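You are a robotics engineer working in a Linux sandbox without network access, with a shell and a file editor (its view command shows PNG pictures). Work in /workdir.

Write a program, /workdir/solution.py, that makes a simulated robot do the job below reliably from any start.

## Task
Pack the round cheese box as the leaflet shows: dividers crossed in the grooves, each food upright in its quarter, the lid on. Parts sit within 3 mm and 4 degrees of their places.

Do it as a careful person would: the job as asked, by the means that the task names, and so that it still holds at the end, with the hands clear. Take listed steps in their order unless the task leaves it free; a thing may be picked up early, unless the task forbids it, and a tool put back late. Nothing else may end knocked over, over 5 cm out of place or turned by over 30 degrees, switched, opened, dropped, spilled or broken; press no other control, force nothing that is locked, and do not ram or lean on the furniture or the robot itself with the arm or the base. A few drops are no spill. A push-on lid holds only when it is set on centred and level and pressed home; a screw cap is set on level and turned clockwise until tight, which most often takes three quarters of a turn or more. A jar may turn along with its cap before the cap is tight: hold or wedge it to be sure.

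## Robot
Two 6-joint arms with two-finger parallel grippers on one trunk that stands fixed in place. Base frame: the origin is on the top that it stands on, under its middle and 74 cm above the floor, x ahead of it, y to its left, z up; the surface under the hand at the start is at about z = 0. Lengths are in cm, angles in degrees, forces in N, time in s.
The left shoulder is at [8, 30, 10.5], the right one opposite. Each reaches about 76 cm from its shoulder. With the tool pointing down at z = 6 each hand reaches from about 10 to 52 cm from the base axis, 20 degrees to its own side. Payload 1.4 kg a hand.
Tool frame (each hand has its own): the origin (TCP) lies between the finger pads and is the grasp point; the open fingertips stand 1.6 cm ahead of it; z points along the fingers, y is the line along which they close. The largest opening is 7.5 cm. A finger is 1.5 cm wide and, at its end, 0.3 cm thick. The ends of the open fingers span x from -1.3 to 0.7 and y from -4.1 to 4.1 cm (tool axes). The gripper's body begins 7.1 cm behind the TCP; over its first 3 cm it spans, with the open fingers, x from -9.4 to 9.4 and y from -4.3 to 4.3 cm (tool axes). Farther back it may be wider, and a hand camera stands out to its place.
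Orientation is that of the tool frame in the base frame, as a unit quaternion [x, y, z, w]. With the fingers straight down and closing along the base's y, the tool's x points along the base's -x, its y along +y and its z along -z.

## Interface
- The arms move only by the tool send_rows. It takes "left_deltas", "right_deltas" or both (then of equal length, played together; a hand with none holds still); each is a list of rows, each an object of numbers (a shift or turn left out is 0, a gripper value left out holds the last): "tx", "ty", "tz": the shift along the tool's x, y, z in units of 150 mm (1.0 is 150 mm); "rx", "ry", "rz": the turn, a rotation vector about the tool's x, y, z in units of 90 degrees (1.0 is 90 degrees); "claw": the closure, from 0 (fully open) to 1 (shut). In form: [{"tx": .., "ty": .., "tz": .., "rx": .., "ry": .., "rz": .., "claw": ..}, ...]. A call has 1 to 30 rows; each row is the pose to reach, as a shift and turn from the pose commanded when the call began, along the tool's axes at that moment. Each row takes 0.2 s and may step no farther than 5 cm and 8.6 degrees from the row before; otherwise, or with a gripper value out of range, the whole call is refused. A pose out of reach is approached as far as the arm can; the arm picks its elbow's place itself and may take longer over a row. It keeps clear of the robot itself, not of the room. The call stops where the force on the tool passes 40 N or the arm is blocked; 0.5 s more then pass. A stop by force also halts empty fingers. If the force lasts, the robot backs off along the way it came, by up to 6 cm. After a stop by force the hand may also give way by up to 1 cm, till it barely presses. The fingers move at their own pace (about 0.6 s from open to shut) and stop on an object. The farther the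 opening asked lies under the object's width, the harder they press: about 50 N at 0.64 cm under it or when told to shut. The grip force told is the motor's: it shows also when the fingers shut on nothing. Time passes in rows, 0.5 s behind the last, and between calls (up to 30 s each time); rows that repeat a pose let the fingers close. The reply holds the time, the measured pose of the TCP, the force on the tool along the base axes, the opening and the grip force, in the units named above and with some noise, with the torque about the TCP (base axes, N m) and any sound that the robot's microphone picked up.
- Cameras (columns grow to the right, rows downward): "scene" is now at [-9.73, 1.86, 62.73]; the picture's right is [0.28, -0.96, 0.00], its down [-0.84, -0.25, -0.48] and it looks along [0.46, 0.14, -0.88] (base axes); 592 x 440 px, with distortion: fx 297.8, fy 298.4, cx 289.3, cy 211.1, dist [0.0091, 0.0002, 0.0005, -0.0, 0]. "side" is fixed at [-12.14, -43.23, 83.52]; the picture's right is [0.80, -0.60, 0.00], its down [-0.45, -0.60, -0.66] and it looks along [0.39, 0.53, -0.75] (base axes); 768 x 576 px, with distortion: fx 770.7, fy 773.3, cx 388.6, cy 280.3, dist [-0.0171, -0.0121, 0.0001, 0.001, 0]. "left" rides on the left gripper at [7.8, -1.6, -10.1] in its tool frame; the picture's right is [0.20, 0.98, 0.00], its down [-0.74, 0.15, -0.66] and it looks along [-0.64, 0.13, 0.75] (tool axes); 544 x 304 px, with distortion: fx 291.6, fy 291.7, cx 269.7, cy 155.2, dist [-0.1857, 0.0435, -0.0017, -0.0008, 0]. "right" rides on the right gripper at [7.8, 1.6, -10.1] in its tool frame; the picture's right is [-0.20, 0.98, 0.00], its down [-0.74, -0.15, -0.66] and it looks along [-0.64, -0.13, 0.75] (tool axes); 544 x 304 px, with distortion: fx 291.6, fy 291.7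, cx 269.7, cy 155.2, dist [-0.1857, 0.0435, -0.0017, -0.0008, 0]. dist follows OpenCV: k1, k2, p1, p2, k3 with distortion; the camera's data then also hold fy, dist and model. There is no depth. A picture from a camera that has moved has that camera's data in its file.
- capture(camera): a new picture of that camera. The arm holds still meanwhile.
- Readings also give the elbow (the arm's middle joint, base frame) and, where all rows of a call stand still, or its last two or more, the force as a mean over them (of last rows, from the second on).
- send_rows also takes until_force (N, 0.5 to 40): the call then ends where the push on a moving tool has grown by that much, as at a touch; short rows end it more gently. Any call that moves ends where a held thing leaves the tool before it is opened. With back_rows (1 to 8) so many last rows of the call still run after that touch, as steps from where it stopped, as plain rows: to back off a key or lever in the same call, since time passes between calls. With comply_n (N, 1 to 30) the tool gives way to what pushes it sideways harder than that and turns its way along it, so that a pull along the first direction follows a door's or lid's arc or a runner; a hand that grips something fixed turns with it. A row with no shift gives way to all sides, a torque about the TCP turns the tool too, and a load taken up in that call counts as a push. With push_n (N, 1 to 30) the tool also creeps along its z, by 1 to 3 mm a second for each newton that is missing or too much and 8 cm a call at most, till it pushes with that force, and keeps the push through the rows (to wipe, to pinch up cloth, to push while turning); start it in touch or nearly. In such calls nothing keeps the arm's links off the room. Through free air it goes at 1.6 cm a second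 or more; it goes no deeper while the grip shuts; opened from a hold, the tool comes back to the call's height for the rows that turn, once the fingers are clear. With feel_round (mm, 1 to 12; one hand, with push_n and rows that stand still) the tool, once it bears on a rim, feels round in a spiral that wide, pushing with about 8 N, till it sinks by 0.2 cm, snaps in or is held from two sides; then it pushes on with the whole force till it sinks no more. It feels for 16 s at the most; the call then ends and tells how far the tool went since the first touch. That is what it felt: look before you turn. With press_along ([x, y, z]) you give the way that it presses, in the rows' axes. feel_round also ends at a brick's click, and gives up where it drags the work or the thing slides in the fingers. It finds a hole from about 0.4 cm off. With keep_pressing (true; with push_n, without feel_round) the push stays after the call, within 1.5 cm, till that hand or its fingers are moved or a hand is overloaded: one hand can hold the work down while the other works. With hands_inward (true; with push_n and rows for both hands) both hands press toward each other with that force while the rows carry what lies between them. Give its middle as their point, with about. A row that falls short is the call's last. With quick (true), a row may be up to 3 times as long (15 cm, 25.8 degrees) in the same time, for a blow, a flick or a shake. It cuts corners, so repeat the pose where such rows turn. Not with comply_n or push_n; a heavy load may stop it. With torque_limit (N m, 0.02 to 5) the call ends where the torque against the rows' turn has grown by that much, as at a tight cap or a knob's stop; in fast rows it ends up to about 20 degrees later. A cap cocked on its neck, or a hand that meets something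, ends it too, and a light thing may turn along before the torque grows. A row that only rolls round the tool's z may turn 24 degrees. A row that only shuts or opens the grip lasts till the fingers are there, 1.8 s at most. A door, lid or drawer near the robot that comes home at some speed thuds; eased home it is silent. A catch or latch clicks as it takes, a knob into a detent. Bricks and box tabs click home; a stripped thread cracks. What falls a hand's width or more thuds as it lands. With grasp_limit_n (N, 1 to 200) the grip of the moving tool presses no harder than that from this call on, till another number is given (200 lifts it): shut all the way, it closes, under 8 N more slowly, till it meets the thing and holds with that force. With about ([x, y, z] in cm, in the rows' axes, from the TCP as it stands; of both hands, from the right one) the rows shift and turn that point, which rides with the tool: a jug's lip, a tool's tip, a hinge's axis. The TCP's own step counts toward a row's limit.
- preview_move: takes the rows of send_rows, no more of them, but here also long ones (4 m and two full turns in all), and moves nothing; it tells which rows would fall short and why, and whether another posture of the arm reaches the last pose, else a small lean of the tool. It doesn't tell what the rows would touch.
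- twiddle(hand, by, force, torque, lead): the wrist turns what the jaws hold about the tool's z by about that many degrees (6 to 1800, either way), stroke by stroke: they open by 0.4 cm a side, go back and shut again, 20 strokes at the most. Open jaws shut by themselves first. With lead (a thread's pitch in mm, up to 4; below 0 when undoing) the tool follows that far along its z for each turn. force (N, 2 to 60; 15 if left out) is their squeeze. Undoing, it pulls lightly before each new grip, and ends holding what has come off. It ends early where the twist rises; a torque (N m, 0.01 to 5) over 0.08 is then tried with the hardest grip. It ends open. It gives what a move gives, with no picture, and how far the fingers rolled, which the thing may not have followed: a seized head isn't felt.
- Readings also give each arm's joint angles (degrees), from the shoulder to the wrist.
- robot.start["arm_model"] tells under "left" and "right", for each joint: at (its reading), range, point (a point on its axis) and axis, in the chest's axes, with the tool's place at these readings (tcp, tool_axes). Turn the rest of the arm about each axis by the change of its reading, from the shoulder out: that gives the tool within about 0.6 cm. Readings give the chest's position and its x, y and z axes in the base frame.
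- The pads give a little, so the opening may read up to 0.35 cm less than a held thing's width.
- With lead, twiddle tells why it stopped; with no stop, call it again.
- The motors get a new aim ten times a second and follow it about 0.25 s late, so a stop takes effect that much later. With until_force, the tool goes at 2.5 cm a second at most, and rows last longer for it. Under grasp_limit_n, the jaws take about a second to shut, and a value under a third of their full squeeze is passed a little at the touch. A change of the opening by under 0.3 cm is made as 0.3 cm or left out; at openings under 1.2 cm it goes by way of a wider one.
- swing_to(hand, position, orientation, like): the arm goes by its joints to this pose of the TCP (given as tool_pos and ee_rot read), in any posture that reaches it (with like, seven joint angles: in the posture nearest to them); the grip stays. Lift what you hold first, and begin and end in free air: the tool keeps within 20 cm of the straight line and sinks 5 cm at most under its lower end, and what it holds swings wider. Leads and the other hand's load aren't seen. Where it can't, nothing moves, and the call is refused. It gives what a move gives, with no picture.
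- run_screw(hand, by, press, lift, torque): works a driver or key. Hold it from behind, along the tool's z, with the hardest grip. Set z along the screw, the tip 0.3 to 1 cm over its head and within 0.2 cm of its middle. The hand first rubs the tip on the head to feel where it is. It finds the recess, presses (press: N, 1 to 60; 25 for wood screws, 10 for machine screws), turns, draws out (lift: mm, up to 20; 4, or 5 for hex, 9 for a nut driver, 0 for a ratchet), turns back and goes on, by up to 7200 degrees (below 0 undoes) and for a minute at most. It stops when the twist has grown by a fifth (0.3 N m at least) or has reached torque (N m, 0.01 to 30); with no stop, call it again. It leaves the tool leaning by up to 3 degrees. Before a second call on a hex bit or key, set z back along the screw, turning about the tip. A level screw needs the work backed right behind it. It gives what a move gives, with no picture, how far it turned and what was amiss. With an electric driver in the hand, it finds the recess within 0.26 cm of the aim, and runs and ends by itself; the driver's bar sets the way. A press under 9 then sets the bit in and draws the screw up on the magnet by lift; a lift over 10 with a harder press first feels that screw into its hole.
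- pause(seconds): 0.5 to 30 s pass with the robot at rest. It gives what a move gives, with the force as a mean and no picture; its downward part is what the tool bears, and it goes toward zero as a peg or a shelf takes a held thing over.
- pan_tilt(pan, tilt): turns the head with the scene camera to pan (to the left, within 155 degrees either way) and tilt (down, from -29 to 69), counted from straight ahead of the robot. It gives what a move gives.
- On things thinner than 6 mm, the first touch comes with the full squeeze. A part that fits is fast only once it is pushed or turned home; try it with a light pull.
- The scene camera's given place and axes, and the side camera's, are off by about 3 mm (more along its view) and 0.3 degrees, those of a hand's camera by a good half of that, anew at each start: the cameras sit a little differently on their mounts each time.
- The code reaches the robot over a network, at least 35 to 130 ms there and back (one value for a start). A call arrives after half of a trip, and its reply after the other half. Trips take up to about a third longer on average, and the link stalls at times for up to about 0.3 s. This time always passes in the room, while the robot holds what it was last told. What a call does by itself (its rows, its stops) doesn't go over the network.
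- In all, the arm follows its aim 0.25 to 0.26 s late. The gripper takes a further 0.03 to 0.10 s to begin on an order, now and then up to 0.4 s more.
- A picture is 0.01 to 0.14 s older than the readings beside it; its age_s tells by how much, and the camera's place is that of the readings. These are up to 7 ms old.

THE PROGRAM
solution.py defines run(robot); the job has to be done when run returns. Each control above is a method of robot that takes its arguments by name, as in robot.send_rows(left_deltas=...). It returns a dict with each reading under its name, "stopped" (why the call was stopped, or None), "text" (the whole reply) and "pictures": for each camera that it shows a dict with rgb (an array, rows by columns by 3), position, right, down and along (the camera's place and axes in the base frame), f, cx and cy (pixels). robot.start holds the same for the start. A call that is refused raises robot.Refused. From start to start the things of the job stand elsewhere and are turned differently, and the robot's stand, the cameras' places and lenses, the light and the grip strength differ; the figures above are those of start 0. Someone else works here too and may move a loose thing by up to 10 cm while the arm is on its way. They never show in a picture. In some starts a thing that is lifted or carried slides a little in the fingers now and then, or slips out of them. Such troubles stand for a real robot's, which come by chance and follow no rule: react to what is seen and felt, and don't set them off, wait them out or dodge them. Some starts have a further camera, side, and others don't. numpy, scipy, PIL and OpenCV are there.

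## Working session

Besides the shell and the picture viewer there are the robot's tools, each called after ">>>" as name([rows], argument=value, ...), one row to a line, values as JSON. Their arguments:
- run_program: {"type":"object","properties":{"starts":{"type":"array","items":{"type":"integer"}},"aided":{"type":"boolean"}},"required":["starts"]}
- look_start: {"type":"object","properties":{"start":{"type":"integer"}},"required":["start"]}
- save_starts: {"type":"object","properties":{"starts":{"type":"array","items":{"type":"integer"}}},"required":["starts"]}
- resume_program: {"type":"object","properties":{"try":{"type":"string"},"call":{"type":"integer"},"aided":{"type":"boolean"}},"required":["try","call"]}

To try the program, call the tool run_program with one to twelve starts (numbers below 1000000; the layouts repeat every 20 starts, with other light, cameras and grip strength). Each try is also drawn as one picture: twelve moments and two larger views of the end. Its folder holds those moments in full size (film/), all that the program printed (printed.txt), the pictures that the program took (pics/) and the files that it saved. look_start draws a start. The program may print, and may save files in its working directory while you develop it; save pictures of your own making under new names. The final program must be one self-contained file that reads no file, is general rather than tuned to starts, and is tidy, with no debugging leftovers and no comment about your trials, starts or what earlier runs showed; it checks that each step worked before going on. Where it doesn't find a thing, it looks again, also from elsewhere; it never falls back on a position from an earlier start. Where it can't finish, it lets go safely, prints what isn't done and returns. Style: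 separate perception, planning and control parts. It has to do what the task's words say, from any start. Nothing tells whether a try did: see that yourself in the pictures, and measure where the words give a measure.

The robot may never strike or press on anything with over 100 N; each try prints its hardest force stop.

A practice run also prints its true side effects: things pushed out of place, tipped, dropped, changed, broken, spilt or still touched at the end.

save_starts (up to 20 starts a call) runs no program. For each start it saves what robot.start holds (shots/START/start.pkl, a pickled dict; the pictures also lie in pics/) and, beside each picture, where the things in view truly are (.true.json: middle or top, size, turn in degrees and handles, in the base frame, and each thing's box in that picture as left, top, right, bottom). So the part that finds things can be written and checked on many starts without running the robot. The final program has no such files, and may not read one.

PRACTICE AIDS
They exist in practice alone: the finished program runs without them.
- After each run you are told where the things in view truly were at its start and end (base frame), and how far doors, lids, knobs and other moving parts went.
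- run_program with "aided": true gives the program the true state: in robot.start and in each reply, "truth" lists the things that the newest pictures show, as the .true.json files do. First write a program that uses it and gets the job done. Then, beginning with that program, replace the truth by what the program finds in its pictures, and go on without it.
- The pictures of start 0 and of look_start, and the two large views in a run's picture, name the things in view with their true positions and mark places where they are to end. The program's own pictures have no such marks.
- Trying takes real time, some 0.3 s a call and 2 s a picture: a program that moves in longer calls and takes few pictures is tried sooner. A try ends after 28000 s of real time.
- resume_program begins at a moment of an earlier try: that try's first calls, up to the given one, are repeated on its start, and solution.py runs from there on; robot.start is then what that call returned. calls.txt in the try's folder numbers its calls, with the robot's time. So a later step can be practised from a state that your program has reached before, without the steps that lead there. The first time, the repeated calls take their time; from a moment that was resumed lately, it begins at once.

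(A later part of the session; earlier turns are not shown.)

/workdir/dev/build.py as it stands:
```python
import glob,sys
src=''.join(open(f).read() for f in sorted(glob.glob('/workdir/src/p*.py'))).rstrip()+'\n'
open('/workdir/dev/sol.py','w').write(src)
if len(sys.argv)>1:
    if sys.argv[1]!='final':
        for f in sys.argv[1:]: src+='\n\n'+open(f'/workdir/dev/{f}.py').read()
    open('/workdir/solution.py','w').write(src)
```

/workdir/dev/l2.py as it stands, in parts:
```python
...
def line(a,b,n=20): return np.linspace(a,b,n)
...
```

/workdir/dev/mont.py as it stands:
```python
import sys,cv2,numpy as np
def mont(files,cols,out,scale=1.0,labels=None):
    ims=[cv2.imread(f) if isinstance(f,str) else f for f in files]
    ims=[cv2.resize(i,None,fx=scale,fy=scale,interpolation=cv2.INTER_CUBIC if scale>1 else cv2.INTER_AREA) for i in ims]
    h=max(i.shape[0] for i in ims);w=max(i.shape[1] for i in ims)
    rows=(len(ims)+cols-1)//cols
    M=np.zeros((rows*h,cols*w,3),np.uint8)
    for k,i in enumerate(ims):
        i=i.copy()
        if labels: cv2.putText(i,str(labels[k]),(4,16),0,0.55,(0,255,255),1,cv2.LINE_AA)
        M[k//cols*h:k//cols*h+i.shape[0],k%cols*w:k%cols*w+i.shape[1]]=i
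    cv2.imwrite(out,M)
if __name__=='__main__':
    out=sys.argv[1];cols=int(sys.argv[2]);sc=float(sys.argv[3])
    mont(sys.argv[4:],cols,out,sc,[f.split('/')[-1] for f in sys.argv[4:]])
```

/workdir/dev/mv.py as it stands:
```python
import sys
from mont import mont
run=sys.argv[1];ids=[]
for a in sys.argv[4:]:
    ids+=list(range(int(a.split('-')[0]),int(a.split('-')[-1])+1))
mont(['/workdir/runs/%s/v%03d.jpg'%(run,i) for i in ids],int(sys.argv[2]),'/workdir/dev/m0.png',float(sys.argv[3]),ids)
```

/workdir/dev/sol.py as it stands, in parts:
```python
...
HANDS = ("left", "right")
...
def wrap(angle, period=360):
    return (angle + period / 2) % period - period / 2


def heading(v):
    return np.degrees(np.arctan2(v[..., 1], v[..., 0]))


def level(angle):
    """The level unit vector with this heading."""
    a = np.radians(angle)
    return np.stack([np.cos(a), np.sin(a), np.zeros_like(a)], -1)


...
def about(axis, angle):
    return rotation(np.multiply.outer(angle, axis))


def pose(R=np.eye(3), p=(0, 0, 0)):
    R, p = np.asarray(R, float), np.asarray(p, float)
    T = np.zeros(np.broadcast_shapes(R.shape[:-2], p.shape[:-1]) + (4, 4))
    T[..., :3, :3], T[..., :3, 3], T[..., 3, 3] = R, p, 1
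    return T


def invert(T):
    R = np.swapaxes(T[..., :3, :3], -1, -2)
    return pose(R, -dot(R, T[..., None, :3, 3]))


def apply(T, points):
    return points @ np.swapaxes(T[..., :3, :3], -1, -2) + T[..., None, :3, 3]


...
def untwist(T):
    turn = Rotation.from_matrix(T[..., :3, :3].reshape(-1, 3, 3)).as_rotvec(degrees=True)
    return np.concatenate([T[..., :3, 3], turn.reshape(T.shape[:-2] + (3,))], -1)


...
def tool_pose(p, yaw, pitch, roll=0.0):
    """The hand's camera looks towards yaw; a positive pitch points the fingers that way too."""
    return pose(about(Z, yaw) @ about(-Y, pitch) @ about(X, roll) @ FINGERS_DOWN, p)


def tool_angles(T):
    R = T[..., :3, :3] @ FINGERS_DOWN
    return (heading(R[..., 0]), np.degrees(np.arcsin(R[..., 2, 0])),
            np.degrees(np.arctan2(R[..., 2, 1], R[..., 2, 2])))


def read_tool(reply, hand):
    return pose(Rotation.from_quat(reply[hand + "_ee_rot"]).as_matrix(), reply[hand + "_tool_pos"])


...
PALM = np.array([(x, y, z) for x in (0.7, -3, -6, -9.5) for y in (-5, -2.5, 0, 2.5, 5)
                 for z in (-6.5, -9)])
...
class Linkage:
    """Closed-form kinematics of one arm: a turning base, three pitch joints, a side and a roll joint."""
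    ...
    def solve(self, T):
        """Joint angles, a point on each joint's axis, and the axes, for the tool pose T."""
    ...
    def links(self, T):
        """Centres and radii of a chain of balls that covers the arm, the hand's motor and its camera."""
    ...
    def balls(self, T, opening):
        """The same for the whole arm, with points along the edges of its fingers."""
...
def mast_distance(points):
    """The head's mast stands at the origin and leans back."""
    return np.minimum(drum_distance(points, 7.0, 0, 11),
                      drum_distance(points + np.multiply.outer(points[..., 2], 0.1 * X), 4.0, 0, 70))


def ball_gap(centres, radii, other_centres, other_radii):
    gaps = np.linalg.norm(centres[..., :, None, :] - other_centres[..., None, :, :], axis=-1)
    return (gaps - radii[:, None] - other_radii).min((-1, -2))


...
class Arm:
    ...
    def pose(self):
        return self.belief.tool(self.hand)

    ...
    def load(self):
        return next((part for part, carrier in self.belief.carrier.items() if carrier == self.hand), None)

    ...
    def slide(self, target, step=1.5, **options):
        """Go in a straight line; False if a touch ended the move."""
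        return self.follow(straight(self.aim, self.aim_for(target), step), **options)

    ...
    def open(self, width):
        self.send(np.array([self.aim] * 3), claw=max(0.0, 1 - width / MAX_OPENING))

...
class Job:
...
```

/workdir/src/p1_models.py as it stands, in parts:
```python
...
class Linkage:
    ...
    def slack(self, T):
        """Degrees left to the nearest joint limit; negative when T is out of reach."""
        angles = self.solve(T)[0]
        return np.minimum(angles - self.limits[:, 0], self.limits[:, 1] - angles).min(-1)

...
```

```bash
cd /workdir/dev; cat > j2.py <<'E'
import pickle,numpy as np
np.set_printoptions(precision=2,suppress=True,linewidth=200)
J=pickle.load(open('/workdir/runs/009_start12/joint.pkl','rb'))
S=[j for j in J if j[0]=='left' and j[2] is None and 0<np.abs(j[6]-j[4]).max()<1.2]
print(len(S))
for q in range(6):
    dA=np.array([j[6][q]-j[4][q] for j in S]);t0=np.array([j[4][q]-j[5][q] for j in S]);dR=np.array([j[7][q]-j[5][q] for j in S])
    A=np.c_[dA,t0,np.ones(len(S))];c=np.linalg.lstsq(A,dR,rcond=None)[0];print(q,c,'res',(dR-A@c).std().round(3),'naive',(dR-dA).std().round(3),'trail sd',t0.std().round(2),t0.mean().round(2))
M=[j for j in J if j[0]=='left' and j[2] is None and not j[3] and 1.2<np.abs(j[6]-j[4]).max()]
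for q in range(6):
    dA=np.array([j[6][q]-j[4][q] for j in M]);t1=np.array([j[6][q]-j[7][q] for j in M]);t0=np.array([j[4][q]-j[5][q] for j in M])
    A=np.c_[np.tanh(dA/1.0),t0,np.ones(len(M))];c=np.linalg.lstsq(A,t1,rcond=None)[0];print(q,c,'res',(t1-A@c).std().round(3),t1.std().round(3))
import cv2
im=np.full((700,1200,3),255,np.uint8)
for q in range(6):
    ox,oy=200+400*(q%3),175+350*(q//3);cv2.line(im,(ox-190,oy),(ox+190,oy),(0,0,0));cv2.line(im,(ox,oy-170),(ox,oy+170),(0,0,0));cv2.line(im,(ox-150,oy+150),(ox+150,oy-150),(200,200,200))
    for j in S: cv2.circle(im,(int(ox+150*(j[6][q]-j[5][q])),int(oy-150*(j[7][q]-j[5][q]))),2,(255,0,0),-1)
cv2.imwrite('m0.png',im)
E
python j2.py
```

```text
149
0 [ 0.87  0.43 -0.02] res 0.155 naive 0.179 trail sd 0.23 0.06
1 [0.62 0.43 0.02] res 0.173 naive 0.222 trail sd 0.34 0.05
2 [0.63 0.33 0.05] res 0.152 naive 0.179 trail sd 0.29 -0.04
3 [0.66 0.32 0.  ] res 0.145 naive 0.164 trail sd 0.26 -0.1
4 [0.6  0.43 0.  ] res 0.131 naive 0.162 trail sd 0.21 -0.02
5 [ 0.72  0.49 -0.02] res 0.207 naive 0.243 trail sd 0.3 0.05
0 [0.21 0.16 0.03] res 0.215 0.259
1 [0.3  0.19 0.08] res 0.239 0.361
2 [ 0.26  0.05 -0.13] res 0.238 0.34
3 [0.21 0.16 0.02] res 0.218 0.293
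4 [ 0.25  0.39 -0.01] res 0.147 0.217
5 [0.24 0.31 0.04] res 0.235 0.292
```

View /workdir/dev/m0.png

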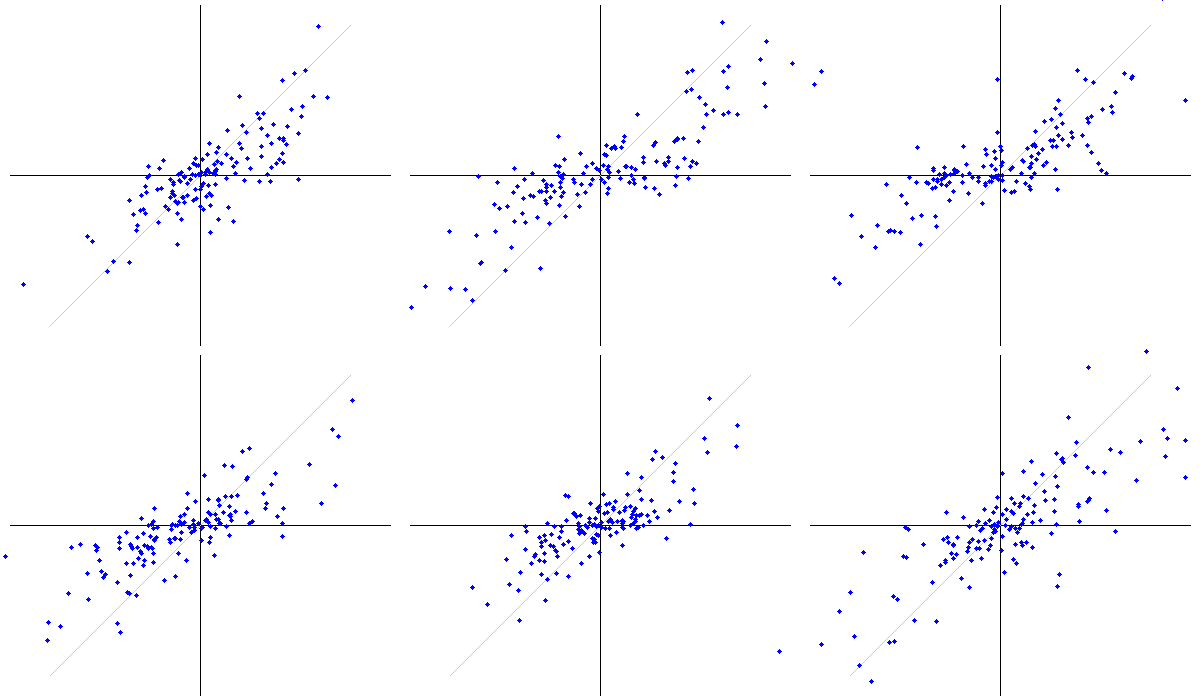

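```bash
cd /workdir/dev; cat > s1.py <<'E'
import pickle,numpy as np
from sol import *
np.set_printoptions(precision=2,suppress=True,linewidth=200)
L=pickle.load(open('/workdir/runs/009_start12/log.pkl','rb'))
K={h:Linkage(L[0][2],h) for h in HANDS}
out=[]
for i,(n,k,o) in enumerate(L):
    if n=='send_rows':
        T=read_tool(o,'left');c,r=K['left'].links(T);P=apply(T,PALM)
        g=np.linalg.norm(P[:,None]-c[None,:6],axis=-1)-r[:6]
        c2,r2=K['right'].balls(read_tool(o,'right'),7.5);c1,r1=K['left'].balls(T,o['left_grip_width'])
        out.append((g.min(),i,np.unravel_index(g.argmin(),g.shape),T[:3,3].round(1),np.round(tool_angles(T)),ball_gap(c1,r1,c2,r2)))
for x in sorted(out,key=lambda x:x[0])[:200:6]: print(x)
print(out[-1]); print(K['left'].links(T)[0][:7])
import collections
print(collections.Counter((n,tuple(o.get('pictures',{}))) for n,k,o in L))
E
python s1.py; grep -rh "would meet\|out of reach" ../runs/00[2-8]*/printed.txt ../runs/00[2-8]*/dev.txt 2>/dev/null | cut -c1-250 | head
```

```text
(np.float64(-0.14428164144185995), 265, (np.int64(1), np.int64(1)), array([18.6, 34. ,  4.2]), array([-38.,  26.,   1.]), np.float64(43.18556604320915))
(np.float64(0.12362579728387413), 260, (np.int64(1), np.int64(1)), array([18.5, 33.9,  5. ]), array([-38.,  26.,   1.]), np.float64(43.16438290911528))
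(np.float64(1.508794148870706), 268, (np.int64(0), np.int64(1)), array([18.5, 34. ,  8.8]), array([-38.,  25.,   1.]), np.float64(43.16900150142542))
(np.float64(1.563664428122114), 314, (np.int64(8), np.int64(1)), array([19.5, 25.1,  5. ]), array([51., 20., -4.]), np.float64(39.24369646052089))
(np.float64(1.6085952352115056), 315, (np.int64(8), np.int64(1)), array([19.5, 25.1,  5. ]), array([52., 20., -4.]), np.float64(39.1997449624748))
(np.float64(1.6736267367978774), 305, (np.int64(8), np.int64(1)), array([19.5, 25. ,  6. ]), array([51., 20., -4.]), np.float64(39.32462530501428))
(np.float64(2.4482849000739204), 317, (np.int64(8), np.int64(1)), array([19.2, 25.1,  8.7]), array([52., 20., -3.]), np.float64(39.50897944721189))
(np.float64(2.762647074293178), 251, (np.int64(0), np.int64(1)), array([18.6, 34. , 10.6]), array([-38.,  25.,   1.]), np.float64(43.344417168929425))
(np.float64(4.193510995981458), 292, (np.int64(8), np.int64(1)), array([19.4, 25.2, 11.4]), array([51., 20., -4.]), np.float64(39.8461050068427))
(np.float64(4.662314050911577), 289, (np.int64(8), np.int64(1)), array([19.7, 24.8, 11.5]), array([55., 20., -4.]), np.float64(39.3302636469836))
(np.float64(5.767350956670495), 69, (np.int64(0), np.int64(1)), array([23. , 27.2,  8.6]), array([-83.,  15.,   1.]), np.float64(25.217633585688827))
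(np.float64(6.15166232439599), 58, (np.int64(0), np.int64(1)), array([23.4, 27.3,  9.4]), array([-83.,  16.,   3.]), np.float64(4.2085319262237055))
(np.float64(6.8101024358657325), 55, (np.int64(0), np.int64(1)), array([23.2, 27.3, 10.7]), array([-83.,  15.,   2.]), np.float64(3.9076911791086593))
(np.float64(7.26753441826624), 9, (np.int64(8), np.int64(2)), array([18.5, 27.8, 13.7]), array([ 8., 13., -0.]), np.float64(47.55721431508723))
(np.float64(8.787744013674928), 172, (np.int64(0), np.int64(1)), array([24.6, 27.7,  8.9]), array([-30.,  18.,   0.]), np.float64(44.95882340449885))
(np.float64(8.905952353057558), 347, (np.int64(4), np.int64(1)), array([22.8, 29.7, 10.8]), array([-2., 17., -1.]), np.float64(3.6052238882475107))
(np.float64(9.041798659128364), 218, (np.int64(9), np.int64(1)), array([26.5, 33.2,  5. ]), array([50., 12., -2.]), np.float64(49.0))
(np.float64(9.19188660022504), 206, (np.int64(9), np.int64(1)), array([26.4, 33.1,  5.6]), array([50., 11., -2.]), np.float64(49.0))
(np.float64(9.324177159842652), 211, (np.int64(9), np.int64(1)), array([26.5, 33.3,  5.8]), array([50., 12., -2.]), np.float64(49.0))
(np.float64(9.860305360823048), 222, (np.int64(8), np.int64(1)), array([26.4, 33.1,  8.9]), array([50., 12., -2.]), np.float64(48.8995958146596))
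(np.float64(10.001930881688306), 160, (np.int64(1), np.int64(1)), array([26.5, 26.4,  5.3]), array([-30.,  17.,   0.]), np.float64(44.97524102653327))
(np.float64(10.162627873048184), 163, (np.int64(1), np.int64(1)), array([26.5, 26.4,  5.8]), array([-30.,  17.,   0.]), np.float64(44.84416879217901))
(np.float64(10.508980381174833), 121, (np.int64(6), np.int64(1)), array([25.5, 29.7,  8.7]), array([ 8., 17., -1.]), np.float64(31.407285799773323))
(np.float64(10.783020887566625), 115, (np.int64(6), np.int64(1)), array([25.6, 29.8,  9.3]), array([ 8., 17., -1.]), np.float64(3.5662189470464565))
(np.float64(10.821094575888004), 197, (np.int64(8), np.int64(2)), array([26.5, 33.2, 11.4]), array([51., 12., -2.]), np.float64(48.21751485769737))
(np.float64(10.968934587247759), 150, (np.int64(0), np.int64(1)), array([26.4, 26.5,  9.2]), array([-30.,  17.,   0.]), np.float64(43.818705065178044))
(np.float64(11.132483830695655), 171, (np.int64(0), np.int64(1)), array([26.6, 26.4,  8.7]), array([-30.,  16.,   0.]), np.float64(43.87909474955333))
(np.float64(11.354406650288905), 96, (np.int64(6), np.int64(1)), array([25.6, 29.7, 11.1]), array([ 8., 18., -2.]), np.float64(3.2872057132488193))
(np.float64(11.547650459053294), 144, (np.int64(0), np.int64(1)), array([26.4, 26.5, 10.8]), array([-30.,  16.,  -0.]), np.float64(43.34195760212462))
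(np.float64(11.666677312233645), 145, (np.int64(0), np.int64(1)), array([26.5, 26.5, 10.8]), array([-30.,  17.,  -0.]), np.float64(43.37746736796547))
(np.float64(12.388455898442121), 1, (np.int64(8), np.int64(2)), array([24.9, 21.9, 13.7]), array([ 0., 11., -0.]), np.float64(40.204846027346065))
(np.float64(15.38826988931443), 188, (np.int64(9), np.int64(1)), array([13.6,  6.2,  4.9]), array([-62.,  13.,  -1.]), np.float64(22.084973779629507))
(np.float64(15.5365532807403), 186, (np.int64(9), np.int64(1)), array([13.7,  6. ,  4.9]), array([-62.,  13.,  -1.]), np.float64(21.936833501897368))
(np.float64(16.71476201750784), 282, (np.int64(7), np.int64(1)), array([22.1,  7.6,  5.5]), array([-50.,  23.,  -1.]), np.float64(27.847064792760552))
(np.float64(8.176815014815599), 352, (np.int64(4), np.int64(1)), array([22.8, 29.7,  9. ]), array([-3., 17., -1.]), np.float64(3.5841433763876056))
[[ 6.   29.99  6.  ]
 [ 8.   29.99 10.49]
 [ 5.32 29.99 15.04]
 [ 2.63 29.99 19.58]
 [-0.05 30.   24.13]
 [-2.74 30.   28.68]
 [-5.43 30.   33.22]]
Counter({('send_rows', ()): 296, ('capture', ('left',)): 42, ('capture', ('right',)): 13, ('start', ('scene', 'right', 'left', 'side')): 1, ('capture', ('scene',)): 1})
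```

```bash
cd /workdir/dev; cat > x5.py <<'E'
import pickle
def run(robot):
    job=Job(robot);rng=np.random.default_rng(1);out=[]
    for arm in job.arms.values():
        yaw = tool_angles(arm.pose)[0]
        arm.slide(tool_pose(arm.pose[:3, 3] - 14 * level(yaw) + 4 * Z, yaw, 15), 3)
    for hand,n in (('left',420),('right',120)):
        K=job.belief.linkages[hand];arm=job.arms[hand];k=0
        while k<n:
            if k%3<2:
                b=rng.uniform(-50,50);T=tool_pose(K.base+level(b)*rng.uniform(10,24)+Z*rng.uniform(3,16),b+rng.uniform(-100,100),rng.uniform(0,42))
            else:
                p=np.array([rng.uniform(6,18),rng.uniform(-12,14),rng.uniform(3,14)]);b=heading(p-K.base);T=tool_pose(p,b+rng.uniform(-100,100),rng.uniform(0,42))
            if K.slack(T)<5: continue
            c,r=K.links(T);g=ball_gap(c[Linkage.HAND],r[Linkage.HAND],c[Linkage.UPPER_ARM],r[Linkage.UPPER_ARM]);cc,rr=K.balls(T,7.5);m=(mast_distance(cc)-rr).min()
            if not -3<min(g,m)<4: continue
            k+=1
            move=untwist(invert(arm.aim)@T)/(15,15,15,90,90,90)
            try: t=robot.preview_move(**{hand+'_deltas':[dict(zip(("tx","ty","tz","rx","ry","rz"),move.tolist()))]})['text']
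            except robot.Refused as e: t='REF '+str(e)
            out.append((hand,T,t))
    pickle.dump((robot.start,out),open('prev.pkl','wb'))
E
python build.py x5
```

```text
(no output)
```

>>> run_program(starts=[12])

```text
start 12: the program ran to its end; ended at 78 s after 542 calls; force stops 0; side effects: none; picture: runs/010_start12/film.png
truly, at the start (base frame, cm): round cheese box middle [23.2, 29.5, 2.8], turned -85.0 degrees; notched divider middle [31.0, 2.9, 2.6], turned -88.0 degrees; notched divider middle [35.5, 3.1, 2.6], turned -88.0 degrees; waxed cheddar truckle middle [15.0, -2.7, 2.3], turned -88.0 degrees; cracker stack middle [14.6, 7.3, 2.5], turned -88.0 degrees; herb goat cheese middle [23.7, -2.4, 2.2], turned -88.0 degrees; fig chutney jar middle [23.3, 7.6, 2.6], turned -88.0 degrees; round box lid middle [23.1, 56.5, 2.4], turned -84.0 degrees; picnic cheese box leaflet middle [49.1, 30.0, 13.3], turned -90.0 degrees; picnic tray middle [24.3, 2.7, 1.0], turned -88.0 degrees; lid tray middle [23.1, 56.5, 0.6], turned -84.0 degrees
truly, at the end (base frame, cm): round cheese box middle [23.2, 29.5, 2.8], turned -85.0 degrees; notched divider middle [31.0, 2.9, 2.6], turned -88.0 degrees; notched divider middle [35.5, 3.1, 2.6], turned -88.0 degrees; waxed cheddar truckle middle [15.0, -2.7, 2.3], turned -88.0 degrees; cracker stack middle [14.6, 7.3, 2.5], turned -88.0 degrees; herb goat cheese middle [23.7, -2.4, 2.2], turned -88.0 degrees; fig chutney jar middle [23.3, 7.6, 2.6], turned -88.0 degrees; round box lid middle [23.1, 56.5, 2.4], turned -84.0 degrees; picnic tray middle [24.3, 2.7, 1.0], turned -88.0 degrees; picnic cheese box leaflet middle [49.1, 30.0, 13.3], turned -90.0 degrees; lid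 tray middle [23.1, 56.5, 0.6], turned -84.0 degrees
```

```bash
cd /workdir/dev; cat > s2.py <<'E'
import pickle,numpy as np,re,collections
from sol import *
np.set_printoptions(precision=2,suppress=True,linewidth=200)
st,out=pickle.load(open('/workdir/runs/010_start12/prev.pkl','rb'))
K={h:Linkage(st,h) for h in HANDS}
print(collections.Counter(re.sub(r'[-\d.]+','#',t)[:230] for h,T,t in out).most_common(8))
R=[]
for h,T,t in out:
    c,r=K[h].links(T);g=ball_gap(c[Linkage.HAND],r[Linkage.HAND],c[Linkage.UPPER_ARM],r[Linkage.UPPER_ARM]);cc,rr=K[h].balls(T,7.5);m=(mast_distance(cc)-rr)[rr<5].min()
    gp=(np.linalg.norm(apply(T,PALM)[:,None]-c[None,:6],axis=-1)-r[:6]).min()
    R.append((g,gp,m,'meet' in t,'short' in t))
R=np.array(R)
for a in np.arange(-3,4,.5):
    s=(R[:,0]>=a)&(R[:,0]<a+.5)&(R[:,1]>2)&(R[:,2]>4);s2=(R[:,1]>=a)&(R[:,1]<a+.5)&(R[:,0]>2)&(R[:,2]>4);s3=(R[:,2]>=a)&(R[:,2]<a+.5)&(R[:,0]>3)&(R[:,1]>3)
    print(a,'cam',s.sum(),R[s,3].sum(),'palm',s2.sum(),R[s2,3].sum(),'mast',s3.sum(),R[s3,3].sum())
E
python s2.py
```

```text
[('every row is in reach', 411), ("left hand would fall short: row # (row #: the arm would meet the robot's body; short by # cm and # degrees; no clear posture reaches the last pose from here; it does with the tool turned by [#, #, #] degrees about the base axes)", 85), ("left hand would fall short: row # (row #: the arm would meet the robot's body; short by # cm and # degrees; another posture of the arm reaches the last pose)", 15), ("right hand would fall short: row # (row #: the arm would meet the robot's body; short by # cm and # degrees; no clear posture reaches the last pose from here; it does with the tool turned by [#, #, #] degrees about the base axes)", 15), ("left hand would fall short: row # (row #: the arm would meet the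 robot's body; short by # cm and # degrees; no clear posture reaches the last pose from here)", 6), ("right hand would fall short: row # (row #: the arm would meet the robot's body; short by # cm and # degrees; another posture of the arm reaches the last pose)", 5), ("right hand would fall short: row # (row #: the arm would meet the robot's body; short by # cm and # degrees; no clear posture reaches the last pose from here)", 2), ('right hand would fall short: row # (row #: the arm would meet the other arm; short by # cm and # degrees; no clear posture reaches the last pose from here; it does with the tool turned by [#, #, #] degrees about the base axes)', 1)]
-3.0 cam 7 7.0 palm 0 0.0 mast 4 1.0
-2.5 cam 15 15.0 palm 1 1.0 mast 10 1.0
-2.0 cam 8 8.0 palm 6 6.0 mast 10 0.0
-1.5 cam 10 6.0 palm 3 3.0 mast 15 0.0
-1.0 cam 12 5.0 palm 2 2.0 mast 13 0.0
-0.5 cam 12 3.0 palm 9 9.0 mast 16 0.0
0.0 cam 31 5.0 palm 4 4.0 mast 13 0.0
0.5 cam 23 2.0 palm 5 2.0 mast 8 0.0
1.0 cam 25 2.0 palm 4 0.0 mast 20 0.0
1.5 cam 30 2.0 palm 5 2.0 mast 12 0.0
2.0 cam 25 0.0 palm 6 2.0 mast 9 0.0
2.5 cam 30 2.0 palm 1 0.0 mast 14 0.0
3.0 cam 19 0.0 palm 4 0.0 mast 15 0.0
3.5 cam 34 1.0 palm 3 0.0 mast 11 1.0
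```

```bash
cd /workdir/dev; cat > s3.py <<'E'
import pickle,numpy as np,re,collections,cv2
from sol import *
np.set_printoptions(precision=1,suppress=True,linewidth=200)
st,out=pickle.load(open('/workdir/runs/010_start12/prev.pkl','rb'))
K={h:Linkage(st,h) for h in HANDS}
im=np.full((600,1300,3),255,np.uint8)
for h,T,t in out:
    c,r=K[h].links(T);g=ball_gap(c[Linkage.HAND],r[Linkage.HAND],c[Linkage.UPPER_ARM],r[Linkage.UPPER_ARM]);cc,rr=K[h].balls(T,7.5);m=(mast_distance(cc)-rr)[rr<5].min()
    gp=(np.linalg.norm(apply(T,PALM)[:,None]-c[None,:6],axis=-1)-r[:6]).min()
    bad='meet' in t;other='another' in t
    q=K[h].solve(T)[0];cam=(T@K[h].mount)[:3,3]-K[h].base;cam=about(Z,-q[0])@cam;p=about(Z,-q[0])@(T[:3,3]-K[h].base);y,pi,_=tool_angles(T)
    if bad and g>0 and gp>1: print(h[0],'g%.1f gp%.1f m%.1f'%(g,gp,m),'cam',cam,'tcp',p,'relyaw %.0f pitch %.0f'%(wrap(y-q[0]),pi),q.round(),re.findall(r'short by [\d.]+ cm and [\d.]+',t),other)
    col=(255,0,0) if other else (0,0,255) if bad else (0,160,0)
    if gp>2.5:
        if abs(cam[1])<3: cv2.circle(im,(int(100+cam[0]*20),int(590-cam[2]*20)),3,col,-1)
        elif abs(cam[1])<6: cv2.circle(im,(int(550+cam[0]*20),int(590-cam[2]*20)),3,col,-1)
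        else: cv2.circle(im,(int(1000+cam[0]*20),int(590-cam[2]*20)),3,col,-1)
cv2.imwrite('m0.png',im)
E
python s3.py
```

```text
l g4.0 gp2.4 m12.4 cam [10.7  6.2  7.5] tcp [15.3 -4.9  3. ] relyaw -75 pitch 32 [ 53. -31. 135.  66. -31.  73.] ['short by 13.7 cm and 17.0'] True
l g2.8 gp1.7 m12.6 cam [ 5.1 -7.9 16.9] tcp [11.  -2.2  7.1] relyaw 33 pitch 1 [ 57. -29. 125.  84.   1. -33.] ['short by 0.9 cm and 4.0'] False
l g2.9 gp2.2 m11.4 cam [10.2 -5.8  6.5] tcp [15.7  5.2  3. ] relyaw 56 pitch 36 [-46. -42. 142.  57.  29. -50.] ['short by 0.4 cm and 1.0'] False
l g0.2 gp8.9 m13.0 cam [ 8.9 -1.9  9.4] tcp [20.2  0.1  3.8] relyaw 2 pitch 26 [-43. -29. 134.  49.   1.  -2.] ['short by 1.4 cm and 4.0'] False
l g14.6 gp20.1 m-2.6 cam [23.7  3.6 15.9] tcp [33.8 -1.8 10.1] relyaw -37 pitch 25 [-86.   4.  93.  63. -15.  34.] ['short by 0.4 cm and 2.0'] False
l g0.2 gp8.3 m8.1 cam [ 4.4 -1.1 17.5] tcp [16.6 -0.5 13.7] relyaw -5 pitch 35 [ 51. -48. 120.  73.  -3.   4.] ['short by 0.6 cm and 1.0'] True
l g1.1 gp4.1 m16.7 cam [ 8.6  4.8 10.4] tcp [17.1 -3.2  5.4] relyaw -51 pitch 29 [ 23. -34. 132.  64. -22.  47.] ['short by 5.8 cm and 12.0'] True
l g0.9 gp8.0 m9.7 cam [9.6 0.5 8.1] tcp [21.6 -3.3  5.7] relyaw -25 pitch 42 [ 52. -40. 139.  42. -16.  19.] ['short by 12.4 cm and 18.0'] True
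l g0.2 gp1.2 m18.1 cam [ 6.1  5.7 12.5] tcp [13.  -3.8  7.5] relyaw -62 pitch 29 [ 14. -43. 130.  79. -25.  58.] ['short by 5.1 cm and 21.0'] True
l g22.7 gp24.3 m-2.1 cam [32.1 -5.3 11.2] tcp [40.   4.   7.5] relyaw 42 pitch 35 [-86.  12.  92.  48.  23. -36.] ['short by 4.0 cm and 6.0'] False
l g2.6 gp4.1 m14.6 cam [ 9.2  6.3 11.6] tcp [16.8 -1.8  5.3] relyaw -56 pitch 22 [ 39. -30. 129.  68. -18.  54.] ['short by 8.9 cm and 8.0'] True
l g1.8 gp2.0 m9.6 cam [ 9.3  5.1 10.8] tcp [13.6 -6.5  7.6] relyaw -77 pitch 38 [ 56. -38. 129.  79. -37.  74.] ['short by 10.0 cm and 16.0'] True
l g0.1 gp2.3 m12.3 cam [ 3.8 -5.7 14.7] tcp [11.1 -1.1  5.3] relyaw 21 pitch 5 [ 54. -31. 129.  78.   2. -21.] ['short by 1.6 cm and 5.0'] False
l g1.9 gp6.1 m13.6 cam [ 9.6  4.7 11.8] tcp [18.7 -1.9  5.7] relyaw -44 pitch 24 [ 51. -28. 127.  63. -17.  42.] ['short by 11.9 cm and 5.0'] True
l g1.4 gp2.3 m9.2 cam [ 7.4  5.8 13.7] tcp [13.6 -4.4  9. ] relyaw -66 pitch 31 [ 54. -41. 126.  82. -28.  63.] ['short by 8.9 cm and 9.0'] True
r g0.0 gp8.0 m13.1 cam [8.3 2.6 8.4] tcp [19.7 -0.5  3. ] relyaw -7 pitch 28 [-46. -32. 137.  47.  -3.   6.] ['short by 8.3 cm and 21.0'] False
r g0.4 gp5.5 m11.8 cam [ 8.2 -2.8  7.5] tcp [18.9  3.1  3.1] relyaw 37 pitch 32 [ 35. -35. 139.  49.  19. -32.] ['short by 9.0 cm and 34.0'] True
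r g16.6 gp19.4 m3.7 cam [34.9 -8.1 18.1] tcp [41.5 -2.3  8.6] relyaw 51 pitch 5 [ 84.  37.  50.  90.   4. -51.] ['short by 4.5 cm and 13.0'] False
r g0.5 gp9.7 m5.3 cam [ 9.3 -0.1 12.5] tcp [21.6  1.6  8.7] relyaw 15 pitch 35 [ 63. -36. 128.  54.   9. -13.] ['short by 8.3 cm and 28.0'] True
r g3.2 gp1.8 m10.2 cam [10.4 -4.8  6.8] tcp [14.5  7.1  4. ] relyaw 79 pitch 40 [-74. -34. 137.  68.  39. -75.] ['short by 11.1 cm and 14.0'] True
```

View /workdir/dev/m0.png

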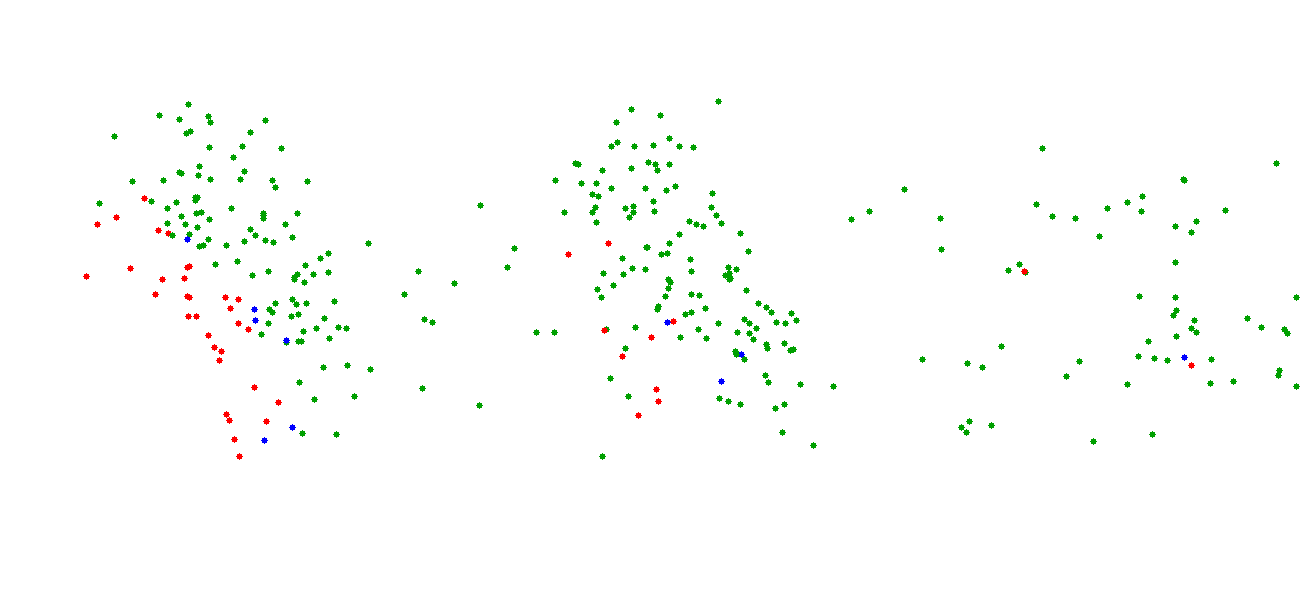

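```bash
cd /workdir; awk '/> place_food/{p=1} /PACKED/{if(p)print;p=0} p' runs/009_start12/dev.txt | grep -v "> slide\|> open\|> travel\|obs box\|> settle\|FAIL" | awk '/#[0-9]+ t/{last=$0;if($0~/rows  0\./)print;next} /settled|PIC/{if(last!="")print last;last=""} {print}' | cut -c1-170 | head -90
```

```text
 > place_food cheddar left [-0.01 0.00 3.97]y0.0 p15.0 r0.0
   #142 t287 l 28 rows   rd [26.25 26.16 10.90]y-32.6 p16.9 r0.1 F [1 -1 1] w 4.27 6.2  
    settled [-0.11 -0.05 0.03] [-0.0 -0.0 -0.3]
  PIC 29 left #143
    obs cheddar ok n35 q0.89 c0.65 off [0.08 0.01 -0.02] [-0.0 -1.2 0.0] est [3.51 2.97 8.90] tilt0.1 err [0.07 0.05 -0.10] tilt1
    #149 t296 l 3 rows   rd [26.46 26.53 10.81]y-29.9 p16.8 r0.3 F [2 -0 0] w 4.27 7.0  
    settled [-0.06 0.04 -0.05] [-0.1 -0.0 0.2]
    #150 t297 l 4 rows   rd [26.39 26.50 9.20]y-29.7 p17.0 r0.4 F [1 -1 2] w 4.25 5.4  
    settled [-0.13 0.02 0.02] [-0.2 -0.2 -0.0]
    #156 t305 l 3 rows   rd [26.43 26.46 9.23]y-29.7 p17.0 r0.2 F [0 0 2] w 4.25 5.5  
    settled [-0.09 -0.02 0.05] [-0.1 -0.1 -0.1]
    #160 t310 l 3 rows   rd [26.54 26.43 5.27]y-29.9 p17.1 r0.2 F [1 1 -0] w 4.25 5.6  
    settled [0.03 -0.04 -0.01] [-0.0 -0.3 0.2]
  PIC 30 left #161
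    obs cheddar ok n17 q0.88 c0.65 off [0.11 0.00 -0.36] [0.0 -0.4 -0.0] est [3.31 3.37 2.90] tilt0.7 err [0.12 0.14 -0.11] tilt1
    #165 t316 l 3 rows   rd [26.45 26.50 5.65]y-29.8 p16.3 r0.3 F [0 1 -0] w 4.25 5.3  
    settled [0.02 0.00 0.03] [-0.2 0.1 0.1]
    #167 t319 l 3 rows   rd [26.40 26.53 4.75]y-29.5 p16.4 r-0.1 F [1 -1 2] w 4.25 6.0  
    settled [-0.03 0.03 -0.02] [0.1 -0.0 -0.1]
  > let_go cheddar box
    #169 t322 l 3 rows  0.3320000000000001 rd [26.54 26.40 4.54]y-29.8 p16.6 r0.1 F [0 0 2] w 5.04 0.0  
   #171 t325 l 3 rows  0.0 rd [26.57 26.40 8.74]y-29.7 p16.2 r0.0 F [1 -0 -1] w 7.49 0.1  
   #172 t327 l 5 rows   rd [24.55 27.71 8.92]y-29.7 p17.6 r0.1 F [2 -1 -0] w 7.49 0.0  
  PIC 31 left #173
    obs cheddar ok n28 q0.82 c0.90 off [-0.19 -0.11 0.04] [-0.2 -1.5 0.0] est [3.21 3.04 2.30] tilt1.8 err [0.03 -0.10 -0.10] tilt0
PACKED cheddar [0.17 1.76] est [3.21 3.04 2.30] tilt1.8 err [0.03 -0.10 -0.10] tilt0
 > place_food crackers left [0.12 0.00 4.33]y0.0 p10.0 r0.0
    #195 t366 l 3 rows   rd [26.28 33.43 11.28]y53.7 p11.5 r-2.4 F [-0 -1 -2] w 4.2 6.9  
    settled [-0.04 0.07 -0.12] [0.0 0.3 -0.2]
  PIC 35 left #196
    obs crackers ok n76 q0.87 c0.55 off [-0.03 -0.01 0.07] [-0.1 -0.2 -0.0] est [-3.40 2.96 8.91] tilt0.5 err [-0.08 0.06 -0.09] tilt1
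    #202 t375 l 3 rows   rd [26.50 33.15 11.33]y50.4 p11.9 r-1.8 F [1 1 0] w 4.2 6.6  
    settled [-0.03 -0.04 -0.04] [-0.3 0.1 -0.1]
    #204 t377 l 3 rows   rd [26.53 33.23 9.72]y50.5 p12.1 r-2.1 F [1 -1 1] w 4.2 6.5  
    settled [-0.00 0.04 0.02] [0.1 -0.1 -0.2]
    settled [-0.00 0.04 0.02] [0.1 -0.1 -0.2]
    #207 t382 l 3 rows   rd [26.57 33.17 5.73]y50.4 p11.7 r-2.1 F [-2 0 -1] w 4.2 6.4  
    settled [0.04 -0.00 -0.06] [-0.0 0.2 -0.1]
  PIC 36 left #208
    obs crackers ok n51 q0.69 c0.47 off [-0.04 0.01 0.04] [-0.1 0.4 0.0] est [-3.17 3.25 3.35] tilt0.5 err [-0.06 0.06 -0.05] tilt1
    #212 t388 l 3 rows   rd [26.51 33.21 5.77]y49.9 p12.2 r-1.9 F [1 1 1] w 4.2 6.8  
    settled [-0.01 -0.02 -0.04] [-0.0 -0.1 0.2]
    #218 t396 l 3 rows   rd [26.53 33.20 5.01]y50.1 p12.3 r-2.2 F [-1 1 0] w 4.2 6.7  
    settled [0.00 -0.01 0.05] [0.2 -0.3 0.0]
  > let_go crackers box
    #220 t398 l 3 rows  0.3653333333333334 rd [26.51 33.20 4.85]y50.2 p11.9 r-2.0 F [-0 -0 2] w 4.8 0.0  
   #222 t402 l 3 rows  0.0 rd [26.41 33.09 8.92]y50.0 p11.8 r-1.7 F [-1 0 -0] w 7.49 0.2  
   #223 t404 l 5 rows   rd [25.02 31.01 9.04]y50.6 p16.6 r-3.0 F [1 1 1] w 7.49 0.1  
  PIC 37 left #224
    obs crackers ok n54 q0.88 c0.78 off [-0.10 0.00 0.04] [0.1 -0.2 -0.0] est [-3.19 3.21 2.47] tilt0.0 err [-0.10 0.00 -0.13] tilt0
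PACKED crackers [0.07 0.05] est [-3.19 3.21 2.47] tilt0.0 err [-0.10 0.00 -0.13] tilt0
 > place_food goat left [-1.08 0.00 3.65]y0.0 p25.0 r0.0
    #246 t446 l 3 rows   rd [18.61 34.11 10.56]y-41.0 p25.5 r1.4 F [1 1 0] w 4.03 7.5  
    settled [-0.03 -0.04 -0.00] [-0.2 0.1 0.1]
  PIC 41 left #247
    obs goat ok n44 q0.79 c0.64 off [0.08 -0.01 -0.02] [-0.1 -2.1 -0.0] est [-3.36 -3.24 8.72] tilt0.2 err [0.03 0.01 0.02] tilt0
    #251 t452 l 3 rows   rd [18.59 33.98 10.61]y-38.1 p25.4 r1.5 F [1 -1 1] w 4.03 7.0  
    settled [0.00 0.02 0.01] [-0.2 0.1 -0.0]
    #253 t455 l 3 rows   rd [18.53 34.00 8.89]y-38.5 p25.6 r1.4 F [-0 -1 0] w 4.03 6.3  
    settled [-0.04 0.04 -0.02] [0.0 -0.1 0.3]
    #254 t456 l 3 rows   rd [18.56 33.94 8.91]y-38.1 p25.6 r1.3 F [-0 0 -0] w 4.03 7.0  
    settled [-0.02 -0.02 -0.01] [-0.0 -0.1 -0.0]
    #255 t458 l 6 rows   rd [18.61 33.83 5.03]y-38.1 p25.6 r1.3 F [-0 0 1] w 4.03 6.7  
    settled [0.04 -0.10 0.01] [-0.1 -0.1 0.0]
  PIC 42 left #256
    obs goat ok n23 q0.91 c0.46 off [0.05 -0.00 -0.01] [0.0 0.2 -0.0] est [-3.14 -3.22 3.18] tilt0.1 err [0.04 0.03 -0.01] tilt0
    #262 t466 l 3 rows   rd [18.63 34.00 5.01]y-38.3 p25.7 r1.4 F [-2 -0 -1] w 4.03 6.5  
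    settled [0.08 0.02 0.00] [-0.0 -0.2 0.1]
    #265 t470 l 3 rows   rd [18.60 33.97 4.18]y-38.0 p25.6 r1.4 F [-1 0 2] w 4.03 6.9  
    settled [0.04 -0.00 0.02] [-0.2 0.0 -0.1]
  > let_go goat box
    #267 t473 l 3 rows  0.38 rd [18.64 34.04 4.17]y-38.3 p25.6 r1.6 F [0 -0 -0] w 4.63 0.1  
   #269 t477 l 3 rows  0.0 rd [18.51 33.97 8.86]y-38.3 p25.4 r1.3 F [0 -0 -1] w 7.49 0.1  
   #270 t479 l 7 rows   rd [18.02 34.12 8.88]y-37.6 p11.9 r1.5 F [-0 0 -2] w 7.49 0.1  
  PIC 43 left #271
    obs goat ok n49 q0.80 c0.77 off [0.08 0.05 -0.12] [-0.7 0.5 -0.0] est [-3.35 -3.12 2.26] tilt0.6 err [-0.02 -0.04 -0.03] tilt0
PACKED goat [0.17 0.64] est [-3.35 -3.12 2.26] tilt0.6 err [-0.02 -0.04 -0.03] tilt0
 > place_food jar left [-0.95 0.00 4.47]y0.0 p20.0 r0.0
    #289 t513 l 3 rows   rd [19.68 24.77 11.46]y54.9 p20.0 r-3.5 F [0 0 -1] w 4.06 9.2  
    settled [-0.13 0.03 0.00] [-0.3 0.1 0.1]
  PIC 47 left #290
    obs jar ok n80 q0.76 c0.85 off [-0.05 0.00 0.05] [0.0 -0.1 0.0] est [3.55 -3.16 9.13] tilt0.2 err [-0.04 -0.03 0.03] tilt0
    #296 t521 l 3 rows   rd [19.45 25.11 11.51]y51.3 p20.4 r-3.7 F [-0 1 -2] w 4.06 10.3  
    settled [-0.04 -0.00 0.04] [-0.1 -0.0 -0.2]
    #297 t523 l 4 rows   rd [19.49 25.07 9.92]y50.8 p20.2 r-3.6 F [2 0 2] w 4.06 9.6  
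    settled [0.00 -0.04 0.13] [0.1 0.1 0.3]
    #298 t524 l 3 rows   rd [19.49 25.10 9.81]y50.9 p20.3 r-3.6 F [1 -1 0] w 4.06 9.7  
    settled [0.00 -0.01 0.02] [-0.1 0.1 0.2]
    #302 t530 l 3 rows   rd [19.40 25.12 5.87]y50.9 p20.3 r-3.6 F [0 -1 -1] w 4.06 9.5  
    settled [-0.09 0.01 -0.02] [-0.1 0.1 0.2]
```

```bash
cd /workdir/dev; grep -n "PIC" ../runs/009_start12/dev.txt | awk '{printf "%s%s ", $3, substr($4,1,1)}'; python mv.py 009_start12 3 0.62 29-31 35-37 41-43 47-49
```

```text
1s 2l 3l 4l 5r 6r 7r 8l 9l 10l 11l 12r 13l 14r 15r 16r 17l 18l 19l 20l 21r 22l 23r 24r 25r 26l 27l 28l 29l 30l 31l 32l 33l 34l 35l 36l 37l 38l 39l 40l 41l 42l 43l 44l 45l 46l 47l 48l 49l 50l 51l 52l 53l 54r 55l 56r 
```

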